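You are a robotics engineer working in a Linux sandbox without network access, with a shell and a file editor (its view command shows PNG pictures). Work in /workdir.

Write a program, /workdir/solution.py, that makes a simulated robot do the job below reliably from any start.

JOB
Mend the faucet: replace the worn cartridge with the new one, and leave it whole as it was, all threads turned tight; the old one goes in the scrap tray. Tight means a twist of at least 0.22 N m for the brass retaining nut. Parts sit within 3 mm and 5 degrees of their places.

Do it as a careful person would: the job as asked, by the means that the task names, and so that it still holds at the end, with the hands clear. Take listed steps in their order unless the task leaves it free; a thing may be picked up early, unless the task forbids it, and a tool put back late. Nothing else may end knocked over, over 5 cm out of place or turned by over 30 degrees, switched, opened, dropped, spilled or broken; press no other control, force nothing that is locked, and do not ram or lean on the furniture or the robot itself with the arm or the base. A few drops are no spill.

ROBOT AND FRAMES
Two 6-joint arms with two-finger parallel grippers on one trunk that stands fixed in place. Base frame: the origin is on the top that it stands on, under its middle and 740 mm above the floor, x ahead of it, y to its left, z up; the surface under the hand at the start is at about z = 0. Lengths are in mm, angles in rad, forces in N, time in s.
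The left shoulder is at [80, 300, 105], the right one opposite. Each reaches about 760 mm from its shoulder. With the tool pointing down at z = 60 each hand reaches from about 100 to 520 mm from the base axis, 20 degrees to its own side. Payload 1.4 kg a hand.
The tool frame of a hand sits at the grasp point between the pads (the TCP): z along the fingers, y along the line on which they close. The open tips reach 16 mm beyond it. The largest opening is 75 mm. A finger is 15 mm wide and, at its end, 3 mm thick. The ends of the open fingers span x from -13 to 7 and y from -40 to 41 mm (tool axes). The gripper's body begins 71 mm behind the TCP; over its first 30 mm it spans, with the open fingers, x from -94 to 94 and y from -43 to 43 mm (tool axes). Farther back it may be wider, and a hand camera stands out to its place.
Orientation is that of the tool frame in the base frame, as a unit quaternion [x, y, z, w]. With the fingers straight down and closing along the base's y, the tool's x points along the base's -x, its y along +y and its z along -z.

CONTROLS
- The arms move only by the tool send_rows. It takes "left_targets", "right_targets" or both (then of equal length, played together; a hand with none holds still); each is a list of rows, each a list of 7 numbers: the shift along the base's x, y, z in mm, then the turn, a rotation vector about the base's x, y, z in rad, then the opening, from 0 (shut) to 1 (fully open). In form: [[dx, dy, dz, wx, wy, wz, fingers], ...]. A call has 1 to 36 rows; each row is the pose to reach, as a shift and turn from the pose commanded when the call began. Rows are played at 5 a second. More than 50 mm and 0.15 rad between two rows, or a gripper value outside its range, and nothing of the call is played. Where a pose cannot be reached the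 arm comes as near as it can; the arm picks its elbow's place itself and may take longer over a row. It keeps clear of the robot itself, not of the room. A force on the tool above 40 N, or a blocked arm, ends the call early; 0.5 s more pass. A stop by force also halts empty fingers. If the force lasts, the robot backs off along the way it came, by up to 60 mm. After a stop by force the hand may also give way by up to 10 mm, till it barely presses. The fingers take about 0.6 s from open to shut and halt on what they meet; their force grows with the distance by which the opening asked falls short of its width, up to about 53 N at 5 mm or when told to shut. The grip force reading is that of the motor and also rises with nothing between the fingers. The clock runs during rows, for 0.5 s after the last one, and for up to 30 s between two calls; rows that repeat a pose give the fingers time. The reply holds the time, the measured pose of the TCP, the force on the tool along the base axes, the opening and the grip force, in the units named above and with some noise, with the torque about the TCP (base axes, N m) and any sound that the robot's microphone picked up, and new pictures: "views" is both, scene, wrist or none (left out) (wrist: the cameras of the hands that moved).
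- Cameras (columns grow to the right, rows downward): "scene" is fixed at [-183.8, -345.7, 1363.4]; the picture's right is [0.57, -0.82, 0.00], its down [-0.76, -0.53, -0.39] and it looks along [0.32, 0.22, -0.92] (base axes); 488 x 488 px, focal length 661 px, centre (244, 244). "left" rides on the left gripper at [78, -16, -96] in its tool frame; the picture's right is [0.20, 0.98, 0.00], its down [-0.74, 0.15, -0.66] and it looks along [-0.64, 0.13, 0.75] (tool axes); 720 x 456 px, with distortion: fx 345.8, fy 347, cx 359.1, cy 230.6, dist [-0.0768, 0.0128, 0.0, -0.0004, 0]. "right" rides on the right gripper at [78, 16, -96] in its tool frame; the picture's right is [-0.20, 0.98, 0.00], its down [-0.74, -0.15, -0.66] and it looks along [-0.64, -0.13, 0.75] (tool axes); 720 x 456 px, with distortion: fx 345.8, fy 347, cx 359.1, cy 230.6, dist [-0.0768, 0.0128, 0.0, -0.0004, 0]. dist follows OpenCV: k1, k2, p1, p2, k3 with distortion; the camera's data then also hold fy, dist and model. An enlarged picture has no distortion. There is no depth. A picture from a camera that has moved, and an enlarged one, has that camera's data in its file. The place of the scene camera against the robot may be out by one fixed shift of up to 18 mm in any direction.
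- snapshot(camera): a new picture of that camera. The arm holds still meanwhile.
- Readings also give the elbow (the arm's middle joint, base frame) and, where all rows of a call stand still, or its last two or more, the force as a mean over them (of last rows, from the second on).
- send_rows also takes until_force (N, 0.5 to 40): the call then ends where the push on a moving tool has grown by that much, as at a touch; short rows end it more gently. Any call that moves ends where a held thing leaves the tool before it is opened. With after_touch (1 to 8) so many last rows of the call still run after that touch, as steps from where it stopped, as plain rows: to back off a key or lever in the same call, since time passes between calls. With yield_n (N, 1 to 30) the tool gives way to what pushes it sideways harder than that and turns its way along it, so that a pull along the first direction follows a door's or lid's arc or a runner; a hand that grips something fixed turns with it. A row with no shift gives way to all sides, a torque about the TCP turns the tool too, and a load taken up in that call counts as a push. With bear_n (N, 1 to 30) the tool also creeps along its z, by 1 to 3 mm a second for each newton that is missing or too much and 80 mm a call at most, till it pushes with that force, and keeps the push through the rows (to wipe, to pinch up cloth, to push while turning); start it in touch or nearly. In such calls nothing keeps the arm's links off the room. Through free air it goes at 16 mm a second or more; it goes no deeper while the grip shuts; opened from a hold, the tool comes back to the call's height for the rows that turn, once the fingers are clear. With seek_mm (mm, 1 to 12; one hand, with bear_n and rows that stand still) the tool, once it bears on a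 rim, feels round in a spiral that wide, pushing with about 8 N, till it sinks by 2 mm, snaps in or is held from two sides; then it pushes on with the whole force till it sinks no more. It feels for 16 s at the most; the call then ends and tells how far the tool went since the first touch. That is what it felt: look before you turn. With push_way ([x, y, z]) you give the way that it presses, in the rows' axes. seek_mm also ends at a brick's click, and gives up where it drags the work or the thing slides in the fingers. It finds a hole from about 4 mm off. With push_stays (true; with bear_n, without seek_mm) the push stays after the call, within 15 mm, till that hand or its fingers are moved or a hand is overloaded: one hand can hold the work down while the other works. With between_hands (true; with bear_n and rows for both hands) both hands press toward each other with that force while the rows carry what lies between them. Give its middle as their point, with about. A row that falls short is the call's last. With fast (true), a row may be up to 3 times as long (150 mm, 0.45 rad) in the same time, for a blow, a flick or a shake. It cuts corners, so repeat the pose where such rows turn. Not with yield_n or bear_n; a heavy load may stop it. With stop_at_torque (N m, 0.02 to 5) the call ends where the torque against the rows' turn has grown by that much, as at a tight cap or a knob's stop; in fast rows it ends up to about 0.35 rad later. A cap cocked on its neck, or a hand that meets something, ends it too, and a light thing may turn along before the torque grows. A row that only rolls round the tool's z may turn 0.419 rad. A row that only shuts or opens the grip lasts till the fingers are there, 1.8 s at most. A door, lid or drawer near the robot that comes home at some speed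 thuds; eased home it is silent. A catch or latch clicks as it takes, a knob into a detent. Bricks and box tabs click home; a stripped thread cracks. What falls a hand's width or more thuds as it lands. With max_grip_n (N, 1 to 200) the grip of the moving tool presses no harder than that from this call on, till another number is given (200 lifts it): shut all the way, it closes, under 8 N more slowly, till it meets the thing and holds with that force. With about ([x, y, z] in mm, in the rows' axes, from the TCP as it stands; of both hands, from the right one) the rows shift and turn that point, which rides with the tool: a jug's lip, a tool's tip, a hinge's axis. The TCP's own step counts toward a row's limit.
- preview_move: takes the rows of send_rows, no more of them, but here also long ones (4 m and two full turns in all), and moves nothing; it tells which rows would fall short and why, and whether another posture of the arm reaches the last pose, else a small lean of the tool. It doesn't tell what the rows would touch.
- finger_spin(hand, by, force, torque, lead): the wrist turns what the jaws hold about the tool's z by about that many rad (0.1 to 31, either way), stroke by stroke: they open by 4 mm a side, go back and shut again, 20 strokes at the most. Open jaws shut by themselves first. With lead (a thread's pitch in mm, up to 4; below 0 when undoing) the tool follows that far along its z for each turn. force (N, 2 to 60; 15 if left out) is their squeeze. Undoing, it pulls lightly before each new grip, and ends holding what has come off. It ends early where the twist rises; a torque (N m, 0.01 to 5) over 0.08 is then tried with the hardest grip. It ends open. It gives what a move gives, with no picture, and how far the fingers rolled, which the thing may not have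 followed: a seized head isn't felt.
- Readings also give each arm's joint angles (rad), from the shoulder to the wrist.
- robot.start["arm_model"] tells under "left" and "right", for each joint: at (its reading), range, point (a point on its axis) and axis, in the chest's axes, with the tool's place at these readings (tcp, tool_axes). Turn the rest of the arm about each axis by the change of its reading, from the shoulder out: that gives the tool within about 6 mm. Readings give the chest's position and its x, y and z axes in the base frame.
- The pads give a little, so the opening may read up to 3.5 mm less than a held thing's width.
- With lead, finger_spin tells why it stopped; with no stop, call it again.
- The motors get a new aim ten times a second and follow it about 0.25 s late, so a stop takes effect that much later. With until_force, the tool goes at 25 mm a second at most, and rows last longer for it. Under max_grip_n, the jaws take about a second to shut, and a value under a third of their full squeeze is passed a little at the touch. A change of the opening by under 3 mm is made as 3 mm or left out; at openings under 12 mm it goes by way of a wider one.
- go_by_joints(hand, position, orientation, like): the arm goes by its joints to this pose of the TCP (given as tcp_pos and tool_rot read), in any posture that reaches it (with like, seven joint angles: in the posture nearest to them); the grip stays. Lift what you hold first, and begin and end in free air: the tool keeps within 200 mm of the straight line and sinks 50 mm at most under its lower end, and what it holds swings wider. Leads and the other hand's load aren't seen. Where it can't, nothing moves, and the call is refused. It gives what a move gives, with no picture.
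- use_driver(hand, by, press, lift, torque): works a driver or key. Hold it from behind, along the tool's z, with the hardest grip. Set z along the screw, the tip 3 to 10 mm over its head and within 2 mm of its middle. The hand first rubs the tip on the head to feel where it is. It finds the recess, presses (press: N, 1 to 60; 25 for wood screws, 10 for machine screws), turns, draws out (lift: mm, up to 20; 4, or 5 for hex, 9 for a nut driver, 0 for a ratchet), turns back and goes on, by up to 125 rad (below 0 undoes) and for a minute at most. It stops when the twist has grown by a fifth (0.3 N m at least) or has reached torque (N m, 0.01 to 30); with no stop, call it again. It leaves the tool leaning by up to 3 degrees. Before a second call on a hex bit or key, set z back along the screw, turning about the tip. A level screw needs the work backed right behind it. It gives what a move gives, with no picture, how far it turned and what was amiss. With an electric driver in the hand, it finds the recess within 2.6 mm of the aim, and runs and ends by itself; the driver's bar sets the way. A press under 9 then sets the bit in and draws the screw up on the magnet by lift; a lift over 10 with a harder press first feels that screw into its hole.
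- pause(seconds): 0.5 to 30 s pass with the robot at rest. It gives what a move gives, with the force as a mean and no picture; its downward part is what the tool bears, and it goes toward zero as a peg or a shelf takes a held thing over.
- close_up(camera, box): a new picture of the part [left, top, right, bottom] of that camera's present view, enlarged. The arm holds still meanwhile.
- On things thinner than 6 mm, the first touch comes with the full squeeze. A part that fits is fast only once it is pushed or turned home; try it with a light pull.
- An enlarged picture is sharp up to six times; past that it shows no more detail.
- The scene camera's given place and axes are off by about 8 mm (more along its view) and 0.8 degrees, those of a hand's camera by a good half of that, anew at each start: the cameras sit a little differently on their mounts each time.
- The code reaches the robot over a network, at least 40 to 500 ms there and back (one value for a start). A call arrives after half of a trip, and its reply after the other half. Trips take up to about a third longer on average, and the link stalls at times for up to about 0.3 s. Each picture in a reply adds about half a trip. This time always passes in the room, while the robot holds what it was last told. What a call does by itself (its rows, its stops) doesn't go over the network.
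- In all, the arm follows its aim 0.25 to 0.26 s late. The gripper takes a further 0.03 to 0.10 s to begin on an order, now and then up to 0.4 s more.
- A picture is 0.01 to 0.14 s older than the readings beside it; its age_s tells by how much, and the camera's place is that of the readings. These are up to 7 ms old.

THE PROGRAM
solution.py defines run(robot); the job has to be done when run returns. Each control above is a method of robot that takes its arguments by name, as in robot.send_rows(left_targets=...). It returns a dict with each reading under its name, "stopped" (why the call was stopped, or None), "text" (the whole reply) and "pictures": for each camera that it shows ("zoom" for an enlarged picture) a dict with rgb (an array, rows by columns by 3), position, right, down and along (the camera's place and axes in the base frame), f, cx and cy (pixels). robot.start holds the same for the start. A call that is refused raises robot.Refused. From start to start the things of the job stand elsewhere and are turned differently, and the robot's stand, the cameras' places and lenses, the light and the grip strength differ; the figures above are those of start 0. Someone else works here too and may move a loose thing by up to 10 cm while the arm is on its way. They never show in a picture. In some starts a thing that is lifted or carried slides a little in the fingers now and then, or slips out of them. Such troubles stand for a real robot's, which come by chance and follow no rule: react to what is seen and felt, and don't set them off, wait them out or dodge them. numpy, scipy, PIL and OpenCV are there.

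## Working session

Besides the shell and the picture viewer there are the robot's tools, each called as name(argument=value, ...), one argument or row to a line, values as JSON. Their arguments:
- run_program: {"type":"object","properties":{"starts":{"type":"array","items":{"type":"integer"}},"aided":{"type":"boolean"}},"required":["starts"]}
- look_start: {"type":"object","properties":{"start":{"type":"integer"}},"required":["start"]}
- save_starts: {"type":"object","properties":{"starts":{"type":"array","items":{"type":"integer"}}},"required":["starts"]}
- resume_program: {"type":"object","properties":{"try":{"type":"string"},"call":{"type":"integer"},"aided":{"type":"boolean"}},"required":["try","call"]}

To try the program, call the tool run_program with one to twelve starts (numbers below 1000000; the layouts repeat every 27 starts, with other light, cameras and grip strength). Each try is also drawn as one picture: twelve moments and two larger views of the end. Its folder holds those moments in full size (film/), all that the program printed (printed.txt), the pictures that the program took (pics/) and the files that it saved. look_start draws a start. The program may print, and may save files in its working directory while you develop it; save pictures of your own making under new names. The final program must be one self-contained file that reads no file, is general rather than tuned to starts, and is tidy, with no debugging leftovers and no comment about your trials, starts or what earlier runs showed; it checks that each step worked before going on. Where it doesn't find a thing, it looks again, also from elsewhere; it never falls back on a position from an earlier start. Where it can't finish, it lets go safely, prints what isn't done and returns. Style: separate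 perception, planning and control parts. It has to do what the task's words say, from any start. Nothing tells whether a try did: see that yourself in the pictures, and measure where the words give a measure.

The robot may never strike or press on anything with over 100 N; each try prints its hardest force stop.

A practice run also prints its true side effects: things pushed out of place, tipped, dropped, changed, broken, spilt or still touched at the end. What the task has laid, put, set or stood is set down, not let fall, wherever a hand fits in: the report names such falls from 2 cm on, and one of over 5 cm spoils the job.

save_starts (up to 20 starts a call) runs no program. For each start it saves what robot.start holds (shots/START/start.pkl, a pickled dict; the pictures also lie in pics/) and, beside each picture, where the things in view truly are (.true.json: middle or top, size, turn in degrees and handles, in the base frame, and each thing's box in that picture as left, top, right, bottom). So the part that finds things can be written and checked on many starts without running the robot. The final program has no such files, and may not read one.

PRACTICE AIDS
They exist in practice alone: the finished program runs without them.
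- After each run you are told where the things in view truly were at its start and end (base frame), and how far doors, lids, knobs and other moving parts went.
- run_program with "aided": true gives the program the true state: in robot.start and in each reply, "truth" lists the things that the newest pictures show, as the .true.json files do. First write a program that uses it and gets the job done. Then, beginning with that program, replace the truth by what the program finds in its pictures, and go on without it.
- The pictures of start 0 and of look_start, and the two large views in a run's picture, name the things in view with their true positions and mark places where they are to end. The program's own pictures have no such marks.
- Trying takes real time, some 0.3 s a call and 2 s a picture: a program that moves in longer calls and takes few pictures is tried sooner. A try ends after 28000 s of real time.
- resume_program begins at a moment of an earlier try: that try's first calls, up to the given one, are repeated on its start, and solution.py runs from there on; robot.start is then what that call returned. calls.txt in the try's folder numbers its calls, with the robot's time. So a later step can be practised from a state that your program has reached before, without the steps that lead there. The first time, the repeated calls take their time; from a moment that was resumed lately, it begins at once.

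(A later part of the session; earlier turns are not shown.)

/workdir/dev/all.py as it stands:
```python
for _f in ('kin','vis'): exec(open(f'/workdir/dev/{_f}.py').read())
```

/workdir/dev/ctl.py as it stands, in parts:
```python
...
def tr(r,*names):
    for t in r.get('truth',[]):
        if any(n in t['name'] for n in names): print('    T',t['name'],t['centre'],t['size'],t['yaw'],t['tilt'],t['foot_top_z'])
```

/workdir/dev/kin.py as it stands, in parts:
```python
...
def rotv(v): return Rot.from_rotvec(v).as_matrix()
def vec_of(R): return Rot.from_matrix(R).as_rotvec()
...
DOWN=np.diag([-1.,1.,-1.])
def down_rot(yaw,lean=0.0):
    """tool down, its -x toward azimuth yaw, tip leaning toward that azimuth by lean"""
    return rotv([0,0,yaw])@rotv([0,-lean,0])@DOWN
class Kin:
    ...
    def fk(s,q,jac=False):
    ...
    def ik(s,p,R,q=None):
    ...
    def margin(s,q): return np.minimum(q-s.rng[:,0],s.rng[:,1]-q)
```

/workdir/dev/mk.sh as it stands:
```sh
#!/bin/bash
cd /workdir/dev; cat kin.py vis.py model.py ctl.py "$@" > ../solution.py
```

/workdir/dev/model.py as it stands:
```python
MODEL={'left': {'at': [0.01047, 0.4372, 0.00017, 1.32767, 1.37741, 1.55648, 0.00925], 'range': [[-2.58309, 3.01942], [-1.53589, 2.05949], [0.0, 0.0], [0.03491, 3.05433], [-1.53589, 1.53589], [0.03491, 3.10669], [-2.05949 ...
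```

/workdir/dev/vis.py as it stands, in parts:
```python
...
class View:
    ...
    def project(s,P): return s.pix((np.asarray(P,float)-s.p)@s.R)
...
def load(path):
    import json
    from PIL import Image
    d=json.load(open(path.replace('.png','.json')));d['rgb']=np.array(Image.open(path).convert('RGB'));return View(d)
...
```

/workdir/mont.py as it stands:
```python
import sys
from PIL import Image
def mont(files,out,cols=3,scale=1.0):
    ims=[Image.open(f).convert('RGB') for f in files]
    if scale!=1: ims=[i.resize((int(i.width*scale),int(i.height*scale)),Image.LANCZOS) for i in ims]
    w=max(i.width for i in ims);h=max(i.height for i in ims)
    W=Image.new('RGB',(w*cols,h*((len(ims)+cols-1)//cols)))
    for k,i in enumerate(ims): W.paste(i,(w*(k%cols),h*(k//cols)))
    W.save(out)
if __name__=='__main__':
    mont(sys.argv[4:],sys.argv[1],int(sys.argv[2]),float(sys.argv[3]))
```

View /workdir/v.png

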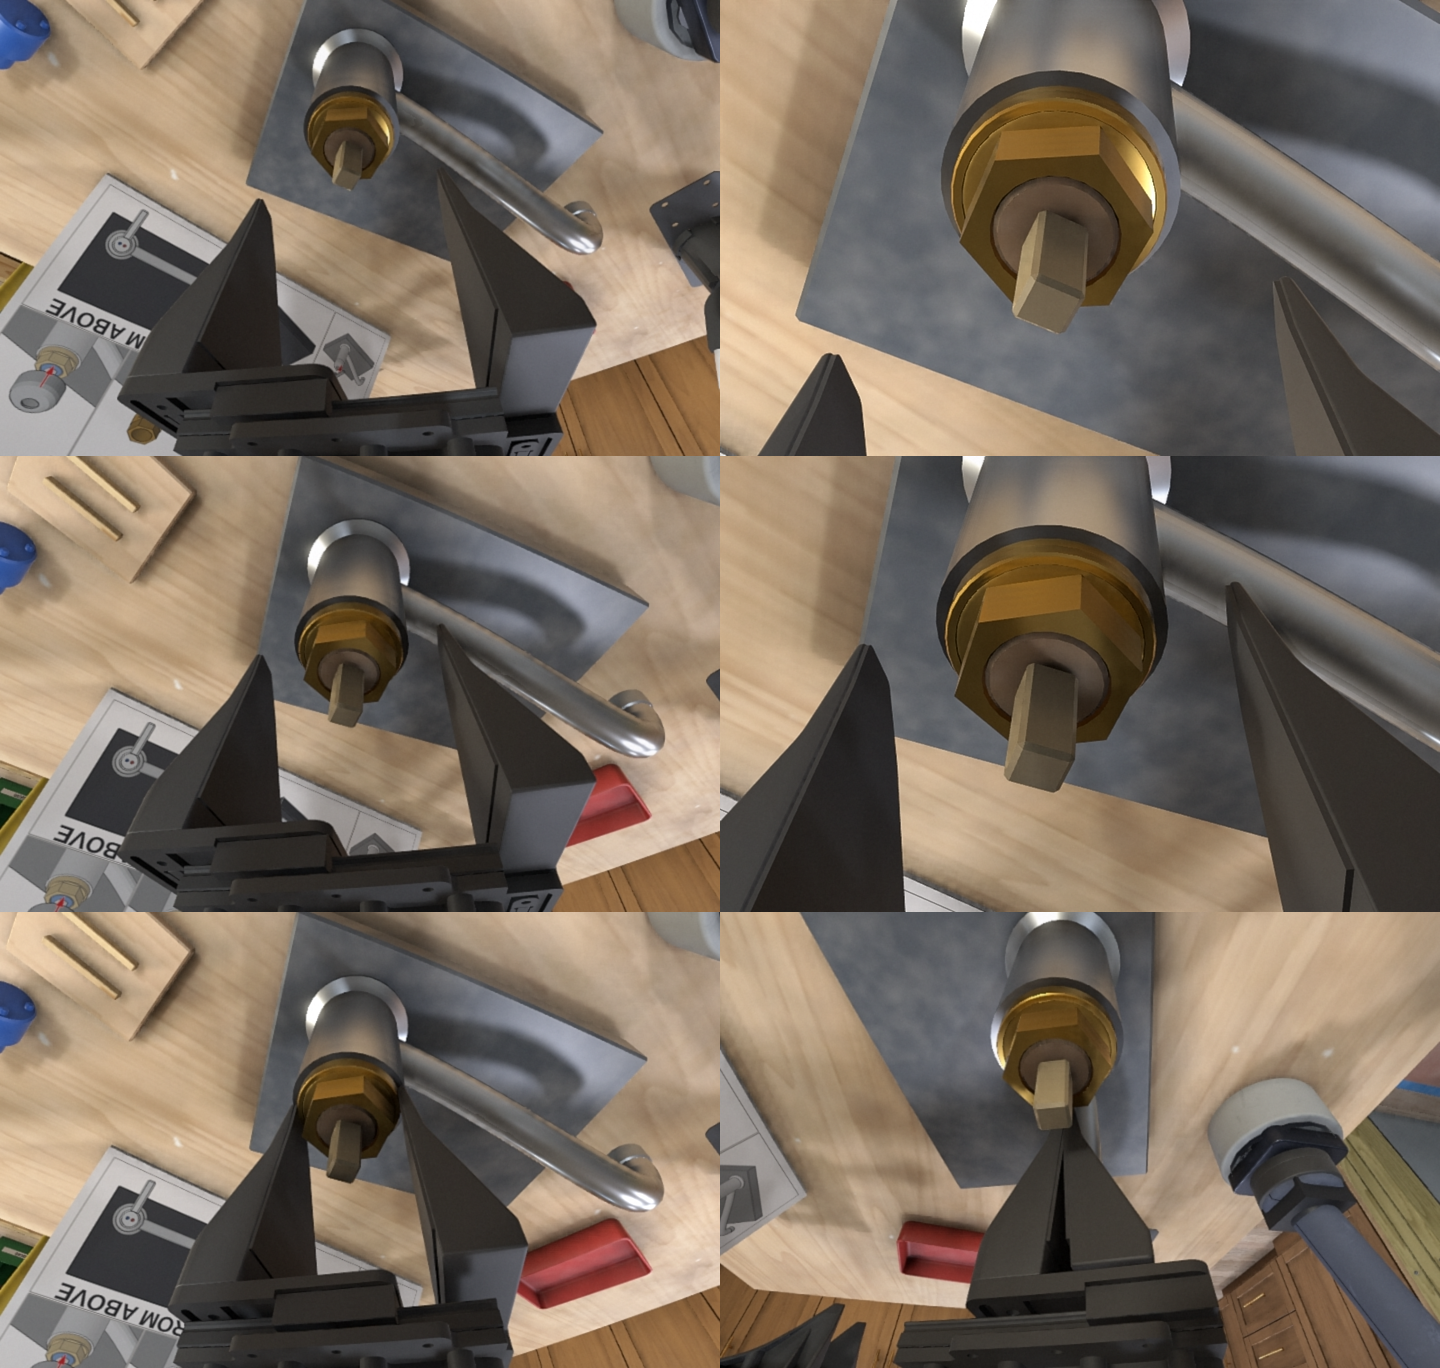

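```bash
cd /workdir/dev; sed -i "s/if any(n in t\['name'\] for n in names)/if 'centre' in t and any(n in t['name'] for n in names)/" ctl.py; python3 - <<'E'
exec(open('all.py').read());exec(open('model.py').read())
import pickle
np.set_printoptions(precision=1,suppress=True,linewidth=200)
L=pickle.load(open('../runs/004_start4/log.pkl','rb'))
st=pickle.load(open('../shots/4/start.pkl','rb'))
K=Kin(st['arm_model']['right'],np.array([0,0,105.]))
p=np.array([398.,-295,120]);R=DOWN.copy()
p=np.array(st['right_tcp_pos']);R=Rot.from_quat(st['right_tool_rot']).as_matrix()
ql=np.array(st['right_joint angles'])[K.keep];qcl=ql
for tag,side,rows,r in L:
    p=p+rows[-1][:3];R=rotv(rows[-1][3:6])@R
    pm=np.array(r['right_tcp_pos']);Rm=Rot.from_quat(r['right_tool_rot']).as_matrix()
    qm,_=K.ik(pm,Rm);qc,_=K.ik(p,R)
    qr=np.array(r['right_joint angles'])[K.keep]
    print(f'{tag:11s}','dcmd',(qc-qcl)*1e3,'dq',(qm-ql)*1e3,'lag',(qm-qc)*1e3,'p',pm-p,'fk',np.linalg.norm(K.fk(qr)[0]-pm).round(1))
    ql=qm;qcl=qc
E
```

```text
goto        dcmd [  10.5 -548.   207.7  -83.    18.5    6. ] dq [  11.8 -536.   200.4  -74.4   10.1    4.9] lag [ 1.2 11.9 -7.2  8.6 -8.4 -1.1] p [ 0.4  1.7 -1.5] fk 0.4
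goto        dcmd [ -1.2 -11.9   7.3  -8.7   8.4   1.1] dq [  0.8 -13.5  10.1  -8.7   5.2   3.8] lag [  3.3  10.3  -4.4   8.6 -11.6   1.6] p [-0.2  2.9 -1.9] fk 0.3
goto        dcmd [908.7 -98.4  24.3 122.5  -3.2 -17.1] dq [ 904.8 -115.4   40.3  101.3    2.4  -17.4] lag [ -0.6  -6.7  11.6 -12.6  -5.9   1.3] p [-0.3  1.1 -1.1] fk 0.2
goto        dcmd [  0.1  24.5 -19.6  17.7  -6.8  -3.3] dq [  0.1  27.3 -20.9  18.3  -1.2  -1.4] lag [ -0.6  -3.9  10.3 -12.   -0.3   3.2] p [ 0.6  0.9 -1.4] fk 0.3
goto        dcmd [-0.1 -2.8  1.3 -0.7 -5.6 -1.9] dq [-1.5 -0.1 -0.4  0.5 -4.9 -0.6] lag [ -2.   -1.1   8.7 -10.8   0.4   4.5] p [ 1.1  0.9 -1.6] fk 0.2
goto        dcmd [ 1.4 -2.7  1.6 -1.1 -0.7 -1.2] dq [ 2.1  0.1 -3.8  4.6  2.5  1.7] lag [-1.3  1.7  3.2 -5.1  3.6  7.4] p [ 1.1  0.5 -1. ] fk 0.5
goto        dcmd [ -0.9 112.3  85.6  -1.   -3.5  -3. ] dq [  5.2 102.9  72.1   3.5   0.8  -3.6] lag [  4.7  -7.8 -10.3  -0.5   7.8   6.8] p [0.6 1.  4.1] fk 0.5
goto        dcmd [-5.8 10.7 11.8 -4.2 -3.9  0.6] dq [-6.5 11.2  9.7  0.7 -2.2  1.8] lag [  4.   -7.3 -12.4   4.4   9.5   7.9] p [0.5 0.2 4.5] fk 0.4
goto        dcmd [ 0.7 -0.7  2.1 -4.7 -1.8 -1.1] dq [ 0.9  4.8 -2.6  2.3  0.1  0.9] lag [  4.3  -1.9 -17.1  11.3  11.4   9.9] p [ 0.4 -0.2  4.5] fk 0.3
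[1, 0, 0]   dcmd [-3.1  2.3 -2.1 -0.1 -0.4 -3.1] dq [-0.1  2.6  0.6 -0.5  0.9 -0.2] lag [  7.3  -1.5 -14.5  11.   12.7  12.8] p [-0.3 -0.1  3.8] fk 0.3
[1, 0, 0]   dcmd [-3.1  2.3 -2.1 -0.1 -0.4 -3. ] dq [-5.2 -0.5  1.7 -1.3 -0.6 -3.4] lag [  5.2  -4.3 -10.6   9.8  12.5  12.5] p [-0.3 -0.9  3.5] fk 0.2
[1, 0, 0]   dcmd [-3.1  2.3 -2.2 -0.1 -0.4 -3. ] dq [-2.1  1.8  0.1 -0.1 -1.2 -2. ] lag [ 6.2 -4.8 -8.4  9.8 11.7 13.5] p [-0.9 -1.   3.1] fk 0.1
[1, 0, 0]   dcmd [-3.   2.3 -2.2 -0.1 -0.4 -3. ] dq [-2.2  1.3 -0.7  1.2 -1.2 -2.1] lag [ 7.  -5.8 -7.  11.2 11.  14.4] p [-1.6 -1.3  3. ] fk 0.2
[-1, 0, 0]  dcmd [ 3.  -2.3  2.2  0.1  0.4  3. ] dq [ 0.  -0.1  0.5 -0.4  0.   0. ] lag [ 3.9 -3.6 -8.6 10.6 10.5 11.4] p [-0.6 -1.3  2.9] fk 0.3
[-1, 0, 0]  dcmd [ 3.1 -2.3  2.2  0.1  0.4  3. ] dq [ 0.6 -0.9  5.5 -2.6 -1.  -2.9] lag [ 1.5 -2.3 -5.3  7.9  9.1  5.5] p [-0.  -1.5  1.8] fk 0.3
[-1, 0, 0]  dcmd [ 3.1 -2.3  2.1  0.1  0.4  3. ] dq [ 0.7  0.4  1.8 -0.4 -1.  -1.9] lag [-0.9  0.4 -5.6  7.4  7.7  0.5] p [ 0.7 -1.5  1.3] fk 0.2
[-1, 0, 0]  dcmd [ 3.1 -2.3  2.1  0.1  0.4  3.1] dq [ 1.8  0.7 -0.2 -0.4  0.1 -0. ] lag [-2.2  3.3 -8.   6.8  7.4 -2.6] p [ 1.5 -1.1  1.2] fk 0.5
[0, 1, 0]   dcmd [ 2.3  3.  -2.8 -0.2  0.3  2.3] dq [ 2.1 -0.2  0.6 -0.5  0.2  1.1] lag [-2.5  0.1 -4.6  6.5  7.3 -3.7] p [ 1.1 -1.8  1.1] fk 0.4
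[0, 1, 0]   dcmd [ 2.3  3.  -2.8 -0.2  0.3  2.3] dq [ 0.8  0.1 -0.1  0.  -0.  -1. ] lag [-4.  -2.7 -1.9  6.8  7.  -7.1] p [ 1.  -2.7  1.1] fk 0.3
[0, 1, 0]   dcmd [ 2.3  3.  -2.8 -0.2  0.3  2.3] dq [ 2.3 -0.3  0.7 -0.4  0.3  2.2] lag [-4.1 -6.   1.7  6.6  7.  -7.1] p [ 0.5 -3.4  1. ] fk 0.2
[0, 1, 0]   dcmd [ 2.3  3.  -2.8 -0.2  0.3  2.3] dq [ 0.4  1.9 -0.  -0.1 -0.8  0.5] lag [-5.9 -7.2  4.5  6.7  5.9 -8.9] p [ 0.4 -4.1  0.6] fk 0.3
[0, -1, 0]  dcmd [-2.3 -3.   2.8  0.2 -0.3 -2.3] dq [-0.5 -0.1  0.1  0.  -0.1 -0.5] lag [-4.2 -4.3  1.7  6.5  6.1 -7.2] p [ 0.5 -3.2  0.6] fk 0.2
[0, -1, 0]  dcmd [-2.3 -3.   2.8  0.2 -0.3 -2.3] dq [-1.9  0.3 -0.2 -0.1 -0.1 -0.1] lag [-3.8 -1.  -1.3  6.3  6.3 -5. ] p [ 0.9 -2.4  0.6] fk 0.4
[0, -1, 0]  dcmd [-2.3 -3.   2.8  0.2 -0.3 -2.3] dq [ 0.9 -0.2  0.1  0.   0.1  0.8] lag [-0.6  1.8 -4.   6.1  6.7 -1.9] p [ 0.7 -1.3  0.6] fk 0.5
[0, -1, 0]  dcmd [-2.3 -3.   2.8  0.2 -0.3 -2.3] dq [-2.5 -0.7  1.5 -0.7 -0.3 -1.6] lag [-0.8  4.1 -5.3  5.2  6.7 -1.2] p [ 1.1 -0.8  0.4] fk 0.7
[0, 0, 1]   dcmd [-0.   1.  -5.1  4.  -0.  -0. ] dq [ 0.5  0.2 -0.6  0.4  0.1  0.5] lag [-0.3  3.3 -0.8  1.6  6.8 -0.6] p [ 1.  -0.7 -0.5] fk 0.2
[0, 0, 1]   dcmd [-0.   1.  -5.1  4.  -0.  -0. ] dq [0. 0. 0. 0. 0. 0.] lag [-0.3  2.2  4.3 -2.5  6.8 -0.6] p [ 1.  -0.7 -1.5] fk 0.3
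[0, 0, 1]   dcmd [-0.   1.1 -5.1  4.1 -0.  -0. ] dq [-0.   0.3 -1.5  1.2 -0.  -0. ] lag [-0.3  1.5  7.8 -5.3  6.8 -0.6] p [ 1.  -0.7 -2.2] fk 0.2
[0, 0, 1]   dcmd [-0.   1.1 -5.1  4.1 -0.  -0. ] dq [-0.  -1.5 -0.4 -0.9 -1.  -0.8] lag [ -0.3  -1.1  12.6 -10.3   5.8  -1.5] p [ 1.  -0.5 -2.8] fk 0.3
[0, 0, -1]  dcmd [ 0.  -1.1  5.1 -4.1  0.   0. ] dq [ 1.9  0.1 -0.5  0.4  0.3  1.9] lag [ 1.7  0.1  7.  -5.8  6.1  0.5] p [ 0.6 -0.2 -1.7] fk 0.2
[0, 0, -1]  dcmd [ 0.  -1.1  5.1 -4.1  0.   0. ] dq [-1.2  0.3  0.2 -0.4 -0.2 -1.2] lag [ 0.5  1.4  2.  -2.2  5.9 -0.7] p [ 0.9 -0.3 -0.8] fk 0.5
[0, 0, -1]  dcmd [ 0.  -1.   5.1 -4.   0.   0. ] dq [-0.5 -0.1  0.1  0.  -0.1 -0.5] lag [-0.   2.4 -3.   1.8  5.9 -1.2] p [ 1.  -0.4  0.2] fk 0.4
[0, 0, -1]  dcmd [ 0.  -1.   5.1 -4.   0.   0. ] dq [-0.1  0.1 -0.1  0.1  0.   0.8] lag [-0.2  3.5 -8.1  6.   5.9 -0.4] p [ 1.  -0.4  1.2] fk 0.4
goto        dcmd [   4.5 -127.5  -82.7   -6.6    3.7    8.6] dq [   2.3 -119.9  -70.1   -2.9   -2.6    6.7] lag [-2.3 11.   4.4  9.7 -0.4 -2.4] p [-0.4 -1.5 -3.9] fk 0.2
shift       dcmd [0. 0. 0. 0. 0. 0.] dq [-0.6 -0.4  0.  -0.3 -2.3 -2.1] lag [-2.9 10.6  4.4  9.4 -2.7 -4.5] p [-0.5 -1.4 -3.8] fk 0.1
shift       dcmd [0. 0. 0. 0. 0. 0.] dq [-0.4  1.1 -1.7  0.7 -0.1 -0.4] lag [-3.4 11.6  2.7 10.  -2.8 -4.9] p [-0.3 -1.3 -3.6] fk 0.2
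shift       dcmd [0. 0. 0. 0. 0. 0.] dq [ 0.6  0.2 -0.6  0.4  0.2  0.6] lag [-2.7 11.9  2.  10.4 -2.6 -4.3] p [-0.4 -1.2 -3.5] fk 0.3
shift       dcmd [0. 0. 0. 0. 0. 0.] dq [ 1.  -1.2  0.8 -1.4  1.2  0.8] lag [-1.8 10.7  2.8  9.  -1.4 -3.5] p [-0.4 -1.1 -3.4] fk 0.4
```

```bash
cd /workdir/dev; cat > ctl.py <<'E'
import pickle,time
LOG=[];T0=time.time()
def fmt(v,n=1): return '['+' '.join(f'{x:.{n}f}' for x in np.ravel(v))+']'
class Arm:
    def __init__(s,robot,side):
        s.robot=robot;s.side=side
        st=robot.start
        s.kin=Kin(st['arm_model'][side] if 'arm_model' in st else MODEL[side],np.array([0,0,105.]))
        s.take(st)
        s.grip=1.0 if s.opening>70 else (0.0 if s.gforce>10 else s.opening/75)
        s.qc=s.q.copy();s.band=np.array([6,8,11,10,10,10])*1e-3;s.bias=np.zeros(6)
    def take(s,r):
        h=s.side;s.r=r
        s.p=np.array(r[h+'_tcp_pos']);s.R=Rot.from_quat(r[h+'_tool_rot']).as_matrix()
        s.f=np.array(r[h+'_ft_force']);s.tq=np.array(r[h+'_torque']);s.opening=r[h+'_opening'];s.gforce=r[h+'_gripper_force']
        s.q=s.kin.ik(s.p,s.R,np.array(r[h+'_joint angles'])[s.kin.keep])[0]
        return r
    def show(s,tag=''):
        extra=[l for l in s.r['text'].split('\n') if not l.startswith(('left_','right_','chest','t:')) and 'joints allow' not in l]
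        print(f"{time.time()-T0:.0f}s {tag} t={s.r['t']} {s.side[0]} p={fmt(s.p)} rot={fmt(np.degrees(vec_of(s.R@DOWN.T)))} f={fmt(s.f,0)} tq={fmt(s.tq,2)} o={s.opening} g={s.gforce:.0f} lag={fmt((s.q-s.qc)*1e3,0)}",' | '.join(extra)[:260])
    def play(s,qs,grip=None,tag='play',**kw):
        kw.setdefault('views','none')
        g=s.grip if grip is None else grip
        p0,R0=s.kin.fk(s.qc);rows=[]
        for q in qs:
            p,R=s.kin.fk(q);rows.append([float(x) for x in(*(p-p0),*vec_of(R@R0.T),g)])
        r=s.take(s.robot.send_rows(**{s.side+'_targets':rows},**kw))
        s.grip=g;s.qc=np.array(qs[-1])
        if r['stopped']: s.qc=s.q.copy()
        LOG.append((tag,s.side,qs,s.q,s.qc,{k:v for k,v in r.items() if k!='pictures'}))
        if tag: s.show(tag)
        return r
    def split(s,q0,q1,mm=46,rad=.135):
        for n in range(1,37):
            P=[s.kin.fk(q0+(q1-q0)*i/n) for i in range(n+1)]
            if all(np.linalg.norm(b[0]-a[0])<mm and np.linalg.norm(vec_of(b[1]@a[1].T))<rad for a,b in zip(P,P[1:])):break
        return [q0+(q1-q0)*(i+1)/n for i in range(n)]
    def solve(s,p,R):
        q,e=s.kin.ik(np.array(p,float),R)
        if e>1 or s.kin.margin(q).min()<0.02: print('UNREACH',e,fmt(s.kin.margin(q),2))
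        return q
    def travel(s,p,R,**kw):
        q=s.solve(p,R);s.play(s.split(s.qc,q+s.bias),tag='travel',**kw)
    def settle(s,p,R,n=3,mm=.5,deg=.4,speed=10,**kw):
        q=s.solve(p,R)
        for i in range(n):
            ep=s.p-p;er=np.degrees(vec_of(s.R@R.T))
            if np.linalg.norm(ep)<mm and np.linalg.norm(er)<deg:break
            e=q-s.q;sg=np.sign(e)*(np.abs(e)>1.2e-3)
            s.play(s.split(s.qc,q+s.bias+sg*s.band,mm=speed),tag='',**kw)
            res=(q-s.q)*np.abs(sg)
            s.bias+=.5*res;s.band=np.clip(s.band+.2*res*sg,.002,.04)
            print('     settle e0',fmt(e*1e3,0),'res',fmt((q-s.q)*1e3,0),fmt(s.p-p),fmt(np.degrees(vec_of(s.R@R.T))))
        s.show('settled')
    def line(s,p,R=None,step=5,wstep=.12,start=None,hold=0,tag='line',**kw):
        p0,R0=start or (s.p,s.R);R=R0 if R is None else R;w=vec_of(R@R0.T);d=np.array(p)-p0
        n=max(1,int(np.ceil(max(np.linalg.norm(d)/step,np.linalg.norm(w)/wstep))));Q=[s.kin.ik(p0,R0,s.q)[0]]
        for i in range(n): Q.append(s.kin.ik(p0+d*(i+1)/n,rotv(w*(i+1)/n)@R0,Q[-1])[0])
        qs=[b+s.bias+s.band*np.tanh((b-a)*n/3e-3) for a,b in zip(Q,Q[1:])]
        return s.play(qs+[qs[-1]]*hold,tag=tag,**kw)
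    def setgrip(s,g,**kw): return s.play([s.qc],grip=g,tag='grip',**kw)
    def snap(s,cam=None):
        r=s.robot.snapshot(camera=cam or s.side);return r
    def zoom(s,P,half,cam=None,pic=None):
        cam=cam or s.side
        if pic is None:
            pic=s.robot.snapshot(camera=cam)['pictures'][cam]
        v=View(pic);u=v.project(P);h=half/((np.array(P)-v.p)@v.R[:,2])*v.f[0]
        r=s.robot.close_up(camera=cam,box=[float(x) for x in np.clip([u[0]-h,u[1]-h,u[0]+h,u[1]+h],0,[v.w,v.h,v.w,v.h])])
        return r
    def azim(s,p):
        v=np.array(p)-s.kin.pt[0];return np.arctan2(v[1],v[0])
def dump(): pickle.dump(LOG,open('log.pkl','wb'))
def spin(A,**kw):
    A.take(A.robot.finger_spin(hand=A.side,**kw));A.qc=A.q.copy();A.show('spin '+str(kw))
def roll(A,a,dz=0,grip=None,step=.4,**kw):
    n=int(np.ceil(abs(a)/step));p0,R0=A.kin.fk(A.qc);Q=[A.qc]
    for i in range(n): Q.append(A.kin.ik(p0+np.array([0,0,dz*(i+1)/n]),rotv(R0[:,2]*a*(i+1)/n)@R0,Q[-1])[0])
    return A.play(Q[1:],grip=grip,tag=f'roll {a:.2f}',**kw)
def tr(r,*names):
    for t in r.get('truth',[]):
        if 'centre' in t and any(n in t['name'] for n in names): print('    T',t['name'],t['centre'],t['size'],t['yaw'],t['tilt'],t['foot_top_z'])
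E
cat > e6.py <<'E'
def run(robot):
    A=Arm(robot,'right')
    b=np.array([202,-111.,0])
    c=np.array([202.5,-112.5,0])
    R=down_rot(np.radians(17),0)
    A.travel(c+[0,0,150],R)
    A.settle(c+[0,0,140],R,n=4)
    A.snap()
    A.setgrip(0)
    A.zoom(b+[0,0,130],40)
    roll(A,-.5,step=.1,stop_at_torque=1.5)
    r=A.snap();tr(r,'nut','worn')
    roll(A,-1.6,dz=.4,step=.3)
    r=A.snap();tr(r,'nut','worn')
    A.setgrip(.7)
    roll(A,np.pi)
    for k in range(2):
        A.setgrip(0)
        roll(A,-np.pi,dz=.7)
        r=A.snap();tr(r,'nut','worn')
        A.setgrip(.7)
        roll(A,np.pi)
    dump()
E
./mk.sh e6.py
```

```text
(no output)
```

resume_program(
  try="runs/008_start4",
  call=53,
  aided=true,
)

```text
start 4: the program ran to its end; ended at 107 s after 25 calls; force stops 0; side effects: none; picture: runs/009_start4/film.png
truly, at the start (base frame, mm): old kitchen faucet middle [219.0, -30.0, 64.0], turned -73.0 degrees; new cartridge middle [367.0, -324.0, 18.0], turned 73.0 degrees; chrome dome middle [202.0, -111.0, 129.0], turned -73.0 degrees; faucet lever middle [170.0, -121.0, 155.0], turned -73.0 degrees; faucet scrap top [288.0, 294.0, 4.0], turned -98.0 degrees; scrap tray middle [288.0, 294.0, 15.0], turned -98.0 degrees; spare part board middle [267.0, -270.0, 8.0], turned -101.0 degrees; leaflet middle [550.0, -20.0, 133.0], turned -91.0 degrees; work light cord middle [819.0, -436.0, 52.0]
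truly, at the end (base frame, mm): old kitchen faucet middle [219.0, -30.0, 64.0], turned -73.0 degrees; new cartridge middle [367.0, -324.0, 18.0], turned 73.0 degrees; brass retaining nut middle [202.0, -111.0, 124.0], turned 47.0 degrees; chrome dome middle [195.0, -470.0, 14.0], turned -176.0 degrees; faucet lever middle [261.0, -400.0, 9.0], turned -115.0 degrees; worn cartridge middle [202.0, -111.0, 117.0], turned -73.0 degrees; faucet scrap top [288.0, 294.0, 4.0], turned -98.0 degrees; scrap tray middle [288.0, 294.0, 15.0], turned -98.0 degrees; spare part board middle [267.0, -270.0, 8.0], turned -101.0 degrees; leaflet middle [550.0, -20.0, 133.0], turned -91.0 degrees
0.00] o=74.6 g=0 lag=[-16 14 10 -1 -21 -21] 
40s grip t=79.5 r p=[201.9 -111.9 139.5] rot=[0.2 0.3 16.9] f=[1 -3 -1] tq=[0.35 0.14 -0.05] o=31.4 g=60 lag=[-13 16 9 -1 -24 -20] 
55s roll -0.50 t=82.4 r p=[201.5 -112.0 139.4] rot=[0.5 0.0 44.6] f=[3 -4 0] tq=[0.43 0.60 -0.05] o=31.4 g=60 lag=[-15 7 16 -6 -26 -5] 
    T brass retaining nut [202.0, -111.0, 122.0] [38.0, 38.0, 22.0] -45.0 0 [111.0, 133.0]
    T worn cartridge [202.0, -111.0, 117.0] [34.0, 34.0, 79.0] -73.0 0 [77.0, 156.0]
69s roll -1.60 t=85.0 r p=[200.3 -113.3 138.9] rot=[-2.6 0.9 135.1] f=[0 1 1] tq=[0.26 -0.26 -0.09] o=31.4 g=60 lag=[13 15 14 -2 14 44] 
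    T brass retaining nut [202.0, -111.0, 122.0] [38.0, 38.0, 22.0] 46.0 0 [111.0, 133.0]
    T worn cartridge [202.0, -111.0, 117.0] [34.0, 34.0, 79.0] -73.0 0 [77.0, 156.0]
79s grip t=86.8 r p=[200.2 -112.5 139.3] rot=[-2.9 0.6 136.4] f=[0 0 -0] tq=[0.02 0.06 -0.03] o=52.2 g=0 lag=[19 9 18 -5 18 27] 
84s roll 3.14 t=89.3 r p=[202.7 -111.7 139.7] rot=[0.9 0.1 -42.5] f=[1 3 2] tq=[-0.06 -0.03 0.03] o=52.2 g=0 lag=[-19 7 19 -15 -24 -31] 
91s grip t=91.1 r p=[202.3 -111.8 139.9] rot=[1.2 0.1 -42.5] f=[1 1 1] tq=[-0.09 0.02 0.01] o=31.4 g=60 lag=[-19 2 22 -18 -26 -31] 
104s roll -3.14 t=93.6 r p=[201.4 -114.3 139.6] rot=[-3.1 0.4 135.4] f=[2 -0 -1] tq=[0.42 -0.16 -0.09] o=31.4 g=60 lag=[12 6 23 -9 20 36] 
    T brass retaining nut [202.0, -111.0, 123.0] [38.0, 38.0, 22.0] -133.0 0 [112.0, 134.0]
    T worn cartridge [202.0, -111.0, 117.0] [34.0, 34.0, 79.0] -73.0 0 [77.0, 156.0]
111s grip t=95.4 r p=[201.4 -114.2 139.4] rot=[-3.1 0.6 135.6] f=[2 1 0] tq=[-0.01 0.07 -0.03] o=52.2 g=0 lag=[12 8 22 -8 20 34] 
116s roll 3.14 t=97.8 r p=[202.5 -112.1 140.4] rot=[1.1 -0.1 -42.5] f=[2 3 2] tq=[-0.04 0.01 0.04] o=52.2 g=0 lag=[-18 2 22 -18 -22 -30] 
124s grip t=99.6 r p=[202.3 -112.0 140.4] rot=[1.1 0.0 -42.5] f=[1 2 2] tq=[-0.23 0.02 0.00] o=31.5 g=60 lag=[-18 2 22 -17 -23 -30] 
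137s roll -3.14 t=102.0 r p=[201.2 -114.0 140.0] rot=[-3.2 0.9 135.3] f=[2 -1 0] tq=[0.34 0.06 -0.05] o=31.4 g=60 lag=[14 12 19 -5 22 41] 
    T brass retaining nut [202.0, -111.0, 124.0] [38.0, 38.0, 22.0] 46.0 0 [113.0, 135.0]
    T worn cartridge [202.0, -111.0, 117.0] [34.0, 34.0, 79.0] -73.0 0 [77.0, 156.0]
145s grip t=103.9 r p=[201.3 -113.8 139.9] rot=[-3.2 0.9 135.7] f=[0 1 -0] tq=[0.00 0.04 -0.01] o=52.2 g=0 lag=[15 12 20 -6 22 35] 
151s roll 3.14 t=106.4 r p=[202.2 -112.2 140.4] rot=[0.8 0.0 -42.3] f=[2 1 1] tq=[-0.03 0.01 0.04] o=52.2 g=0 lag=[-17 5 22 -16 -22 -32]
```

```bash
cd /workdir; d=$(ls -d runs/* | tail -1); echo $d; cat $d/printed.txt | cut -c1-300; cat $d/calls.txt | tail -3; python3 mont.py v.png 2 1 $(ls $d/pics/*png | tail -n 6)
```

```text
runs/009_start4
21s travel t=72.4 r p=[201.6 -113.7 143.9] rot=[-1.3 2.0 17.7] f=[2 2 2] tq=[-0.06 0.04 0.05] o=74.6 g=0 lag=[-1 30 1 9 -4 -14] 
     settle e0 [1 -32 41 -49 4 14] res [8 -23 -12 0 4 11] [-0.3 -2.6 -7.3] [-1.3 1.5 0.1]
     settle e0 [8 -23 -12 0 4 11] res [5 -4 -4 -1 5 -3] [-0.4 -0.9 -1.5] [-0.2 0.5 -0.4]
     settle e0 [5 -4 -4 -1 5 -3] res [4 -1 -0 -0 1 16] [0.7 -1.1 -0.3] [-0.0 0.1 0.7]
     settle e0 [4 -1 -0 -0 1 16] res [4 -0 -2 1 4 0] [0.0 -0.3 -0.5] [0.1 0.2 -0.2]
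30s settled t=77.0 r p=[202.5 -112.8 139.5] rot=[0.1 0.2 16.8] f=[1 1 1] tq=[-0.04 0.02 0.00] o=74.6 g=0 lag=[-16 14 10 -1 -21 -21] 
40s grip t=79.5 r p=[201.9 -111.9 139.5] rot=[0.2 0.3 16.9] f=[1 -3 -1] tq=[0.35 0.14 -0.05] o=31.4 g=60 lag=[-13 16 9 -1 -24 -20] 
55s roll -0.50 t=82.4 r p=[201.5 -112.0 139.4] rot=[0.5 0.0 44.6] f=[3 -4 0] tq=[0.43 0.60 -0.05] o=31.4 g=60 lag=[-15 7 16 -6 -26 -5] 
    T brass retaining nut [202.0, -111.0, 122.0] [38.0, 38.0, 22.0] -45.0 0 [111.0, 133.0]
    T worn cartridge [202.0, -111.0, 117.0] [34.0, 34.0, 79.0] -73.0 0 [77.0, 156.0]
69s roll -1.60 t=85.0 r p=[200.3 -113.3 138.9] rot=[-2.6 0.9 135.1] f=[0 1 1] tq=[0.26 -0.26 -0.09] o=31.4 g=60 lag=[13 15 14 -2 14 44] 
    T brass retaining nut [202.0, -111.0, 122.0] [38.0, 38.0, 22.0] 46.0 0 [111.0, 133.0]
    T worn cartridge [202.0, -111.0, 117.0] [34.0, 34.0, 79.0] -73.0 0 [77.0, 156.0]
79s grip t=86.8 r p=[200.2 -112.5 139.3] rot=[-2.9 0.6 136.4] f=[0 0 -0] tq=[0.02 0.06 -0.03] o=52.2 g=0 lag=[19 9 18 -5 18 27] 
84s roll 3.14 t=89.3 r p=[202.7 -111.7 139.7] rot=[0.9 0.1 -42.5] f=[1 3 2] tq=[-0.06 -0.03 0.03] o=52.2 g=0 lag=[-19 7 19 -15 -24 -31] 
91s grip t=91.1 r p=[202.3 -111.8 139.9] rot=[1.2 0.1 -42.5] f=[1 1 1] tq=[-0.09 0.02 0.01] o=31.4 g=60 lag=[-19 2 22 -18 -26 -31] 
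104s roll -3.14 t=93.6 r p=[201.4 -114.3 139.6] rot=[-3.1 0.4 135.4] f=[2 -0 -1] tq=[0.42 -0.16 -0.09] o=31.4 g=60 lag=[12 6 23 -9 20 36] 
    T brass retaining nut [202.0, -111.0, 123.0] [38.0, 38.0, 22.0] -133.0 0 [112.0, 134.0]
    T worn cartridge [202.0, -111.0, 117.0] [34.0, 34.0, 79.0] -73.0 0 [77.0, 156.0]
111s grip t=95.4 r p=[201.4 -114.2 139.4] rot=[-3.1 0.6 135.6] f=[2 1 0] tq=[-0.01 0.07 -0.03] o=52.2 g=0 lag=[12 8 22 -8 20 34] 
116s roll 3.14 t=97.8 r p=[202.5 -112.1 140.4] rot=[1.1 -0.1 -42.5] f=[2 3 2] tq=[-0.04 0.01 0.04] o=52.2 g=0 lag=[-18 2 22 -18 -22 -30] 
124s grip t=99.6 r p=[202.3 -112.0 140.4] rot=[1.1 0.0 -42.5] f=[1 2 2] tq=[-0.23 0.02 0.00] o=31.5 g=60 lag=[-18 2 22 -17 -23 -30] 
137s roll -3.14 t=102.0 r p=[201.2 -114.0 140.0] rot=[-3.2 0.9 135.3] f=[2 -1 0] tq=[0.34 0.06 -0.05] o=31.4 g=60 lag=[14 12 19 -5 22 41] 
    T brass retaining nut [202.0, -111.0, 124.0] [38.0, 38.0, 22.0] 46.0 0 [113.0, 135.0]
    T worn cartridge [202.0, -111.0, 117.0] [34.0, 34.0, 79.0] -73.0 0 [77.0, 156.0]
145s grip t=103.9 r p=[201.3 -113.8 139.9] rot=[-3.2 0.9 135.7] f=[0 1 -0] tq=[0.00 0.04 -0.01] o=52.2 g=0 lag=[15 12 20 -6 22 35] 
151s roll 3.14 t=106.4 r p=[202.2 -112.2 140.4] rot=[0.8 0.0 -42.3] f=[2 1 1] tq=[-0.03 0.01 0.04] o=52.2 g=0 lag=[-17 5 22 -16 -22 -32] 
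76 102.4 s snapshot
77 103.9 s send_rows
78 106.4 s send_rows
```

View /workdir/v.png

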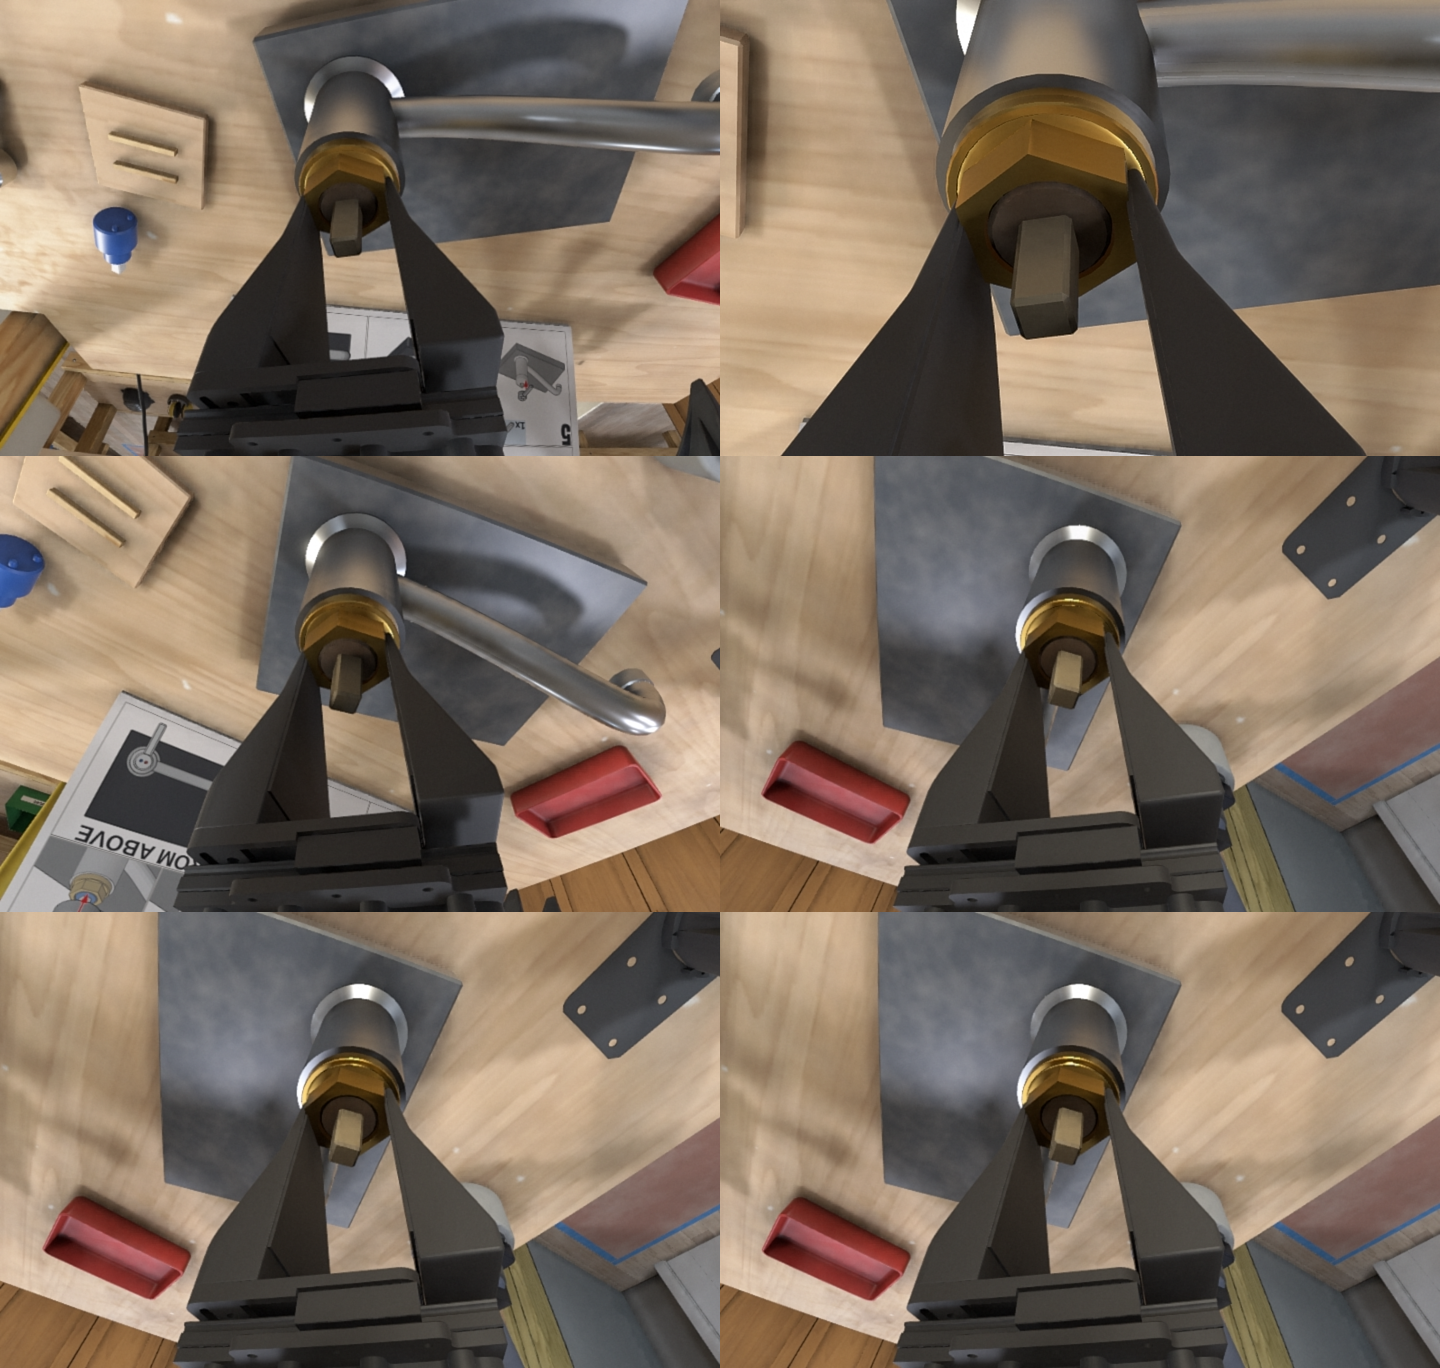

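```bash
cd /workdir/dev; python3 - <<'E'
s=open('ctl.py').read()
s=s.replace("""        for q in qs:
            p,R=s.kin.fk(q);rows.append([float(x) for x in(*(p-p0),*vec_of(R@R0.T),g)])""","""        gs=g if np.ndim(g) else [g]*len(qs)
        for q,g in zip(qs,gs):
            p,R=s.kin.fk(q);rows.append([float(x) for x in(*(p-p0),*vec_of(R@R0.T),g)])""")
s+='''
def sync(A):
    p,R=A.p.copy(),A.R.copy();q=A.q.copy()
    A.take(A.robot.go_by_joints(hand=A.side,position=[float(x) for x in p],orientation=[float(x) for x in Rot.from_matrix(R).as_quat()],like=A.r[A.side+'_joint angles']))
    A.qc=q;A.show('sync')
'''
open('ctl.py','w').write(s)
E
cat > e7.py <<'E'
def run(robot):
    A=Arm(robot,'right')
    print(robot.preview_move(right_targets=[[0,0,1,0,0,0,1]])['text'][:300])
    sync(A)
    b=np.array([202,-111.,0])
    c=np.array([202.3,-112.2,0])
    R=down_rot(np.radians(-43),0)
    A.settle(c+[0,0,141.5],R,n=3)
    z=141.5
    for k in range(10):
        q0=A.solve(c+[0,0,z],R)+A.bias;q1=A.solve(c+[0,0,z+6],R)+A.bias;q1[5]-=np.pi-.03
        qs=[q0]+A.split(q0,q1,rad=.4)
        A.play(qs,grip=0,tag='stroke')
        r=A.snap();tr(r,'nut')
        if A.p[2]>z+3 and 'heard' in A.r['text']: break
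        if any('nut' in t['name'] and t['centre'][2]>132 for t in r['truth']): break
        z+=.75
        q2=q1.copy();q2[:5]=q0[:5];q3=q0.copy();q3[5]+=.03
        qs=[q1]+A.split(q2,q3,rad=.4)
        A.play(qs,grip=.62,tag='back')
    dump()
E
./mk.sh e7.py
```

```text
(no output)
```

resume_program(
  try="runs/009_start4",
  call=78,
  aided=true,
)

```text
start 4: the program crashed; ended at 112 s after 6 calls; force stops 0; side effects: none; picture: runs/010_start4/film.png
truly, at the start (base frame, mm): old kitchen faucet middle [219.0, -30.0, 64.0], turned -73.0 degrees; new cartridge middle [367.0, -324.0, 18.0], turned 73.0 degrees; chrome dome middle [202.0, -111.0, 129.0], turned -73.0 degrees; faucet lever middle [170.0, -121.0, 155.0], turned -73.0 degrees; faucet scrap top [288.0, 294.0, 4.0], turned -98.0 degrees; scrap tray middle [288.0, 294.0, 15.0], turned -98.0 degrees; spare part board middle [267.0, -270.0, 8.0], turned -101.0 degrees; leaflet middle [550.0, -20.0, 133.0], turned -91.0 degrees; work light cord middle [819.0, -436.0, 52.0]
truly, at the end (base frame, mm): old kitchen faucet middle [219.0, -30.0, 64.0], turned -73.0 degrees; new cartridge middle [367.0, -324.0, 18.0], turned 73.0 degrees; brass retaining nut middle [202.0, -111.0, 124.0], turned 47.0 degrees; chrome dome middle [195.0, -470.0, 14.0], turned -176.0 degrees; faucet lever middle [261.0, -400.0, 9.0], turned -115.0 degrees; worn cartridge middle [202.0, -111.0, 117.0], turned -73.0 degrees; faucet scrap top [288.0, 294.0, 4.0], turned -98.0 degrees; scrap tray middle [288.0, 294.0, 15.0], turned -98.0 degrees; spare part board middle [267.0, -270.0, 8.0], turned -101.0 degrees; leaflet middle [550.0, -20.0, 133.0], turned -91.0 degrees
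every row is in reach
161s sync t=107.8 r p=[201.9 -112.0 140.5] rot=[0.8 0.0 -42.2] f=[0 0 0] tq=[0.00 0.02 0.01] o=52.2 g=0 lag=[0 -1 1 -0 -0 -2] 
     settle e0 [2 10 -13 16 6 16] res [-5 3 -6 1 -5 -6] [-1.0 -0.5 -1.1] [-0.3 -0.1 -0.1]
     settle e0 [-5 3 -6 1 -5 -6] res [4 -4 7 -2 9 9] [0.3 1.0 1.1] [0.4 0.3 0.3]
     settle e0 [4 -4 7 -2 9 9] res [-3 -2 2 4 -3 -4] [0.9 1.1 -0.1] [0.0 -0.3 -0.1]
169s settled t=111.0 r p=[203.2 -111.1 141.4] rot=[0.1 -0.2 -43.1] f=[2 1 2] tq=[0.01 0.08 0.02] o=52.2 g=0 lag=[-1 10 -13 7 -6 -4] 
Traceback (most recent call last):
  File "solution.py", line 173, in run
    A.play(qs,grip=0,tag='stroke')
    ~~~~~~^^^^^^^^^^^^^^^^^^^^^^^^
  File "solution.py", line 100, in play
    r=s.take(s.robot.send_rows(**{s.side+'_targets':rows},**kw))
             ~~~~~~~~~~~~~~~~~^^^^^^^^^^^^^^^^^^^^^^^^^^^^^^^^^
Refused: row 2 steps farther than a row can; nothing moved
```

```bash
cd /workdir; d=$(ls -d runs/* | tail -1); echo $d; cat $d/printed.txt | head -30| cut -c1-300; cat $d/calls.txt | tail -23 | tr '\n' ';'; python3 mont.py v.png 2 .8 $(ls $d/pics/*png | tail -n 4)
```

```text
runs/010_start4
every row is in reach
161s sync t=107.8 r p=[201.9 -112.0 140.5] rot=[0.8 0.0 -42.2] f=[0 0 0] tq=[0.00 0.02 0.01] o=52.2 g=0 lag=[0 -1 1 -0 -0 -2] 
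     settle e0 [2 10 -13 16 6 16] res [-5 3 -6 1 -5 -6] [-1.0 -0.5 -1.1] [-0.3 -0.1 -0.1]
     settle e0 [-5 3 -6 1 -5 -6] res [4 -4 7 -2 9 9] [0.3 1.0 1.1] [0.4 0.3 0.3]
     settle e0 [4 -4 7 -2 9 9] res [-3 -2 2 4 -3 -4] [0.9 1.1 -0.1] [0.0 -0.3 -0.1]
169s settled t=111.0 r p=[203.2 -111.1 141.4] rot=[0.1 -0.2 -43.1] f=[2 1 2] tq=[0.01 0.08 0.02] o=52.2 g=0 lag=[-1 10 -13 7 -6 -4] 
Traceback (most recent call last):
  File "solution.py", line 173, in run
    A.play(qs,grip=0,tag='stroke')
    ~~~~~~^^^^^^^^^^^^^^^^^^^^^^^^
  File "solution.py", line 100, in play
    r=s.take(s.robot.send_rows(**{s.side+'_targets':rows},**kw))
             ~~~~~~~~~~~~~~~~~^^^^^^^^^^^^^^^^^^^^^^^^^^^^^^^^^
Refused: row 2 steps farther than a row can; nothing moved
61 79.8 s snapshot;62 80.3 s close_up;63 82.4 s send_rows;64 82.8 s snapshot;65 85.0 s send_rows;66 85.4 s snapshot;67 86.8 s send_rows;68 89.3 s send_rows;69 91.1 s send_rows;70 93.6 s send_rows;71 93.9 s snapshot;72 95.4 s send_rows;73 97.8 s send_rows;74 99.6 s send_rows;75 102.0 s send_rows;76 102.4 s snapshot;77 103.9 s send_rows;78 106.4 s send_rows;79 106.7 s preview_move;80 107.8 s go_by_joints;81 108.9 s send_rows;82 109.9 s send_rows;83 111.0 s send_rows;ls: cannot access 'runs/010_start4/pics/*png': No such file or directory
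Traceback (most recent call last):
  File "/workdir/mont.py", line 11, in <module>
    mont(sys.argv[4:],sys.argv[1],int(sys.argv[2]),float(sys.argv[3]))
    ~~~~^^^^^^^^^^^^^^^^^^^^^^^^^^^^^^^^^^^^^^^^^^^^^^^^^^^^^^^^^^^^^^
  File "/workdir/mont.py", line 6, in mont
    w=max(i.width for i in ims);h=max(i.height for i in ims)
ValueError: max() iterable argument is empty
```

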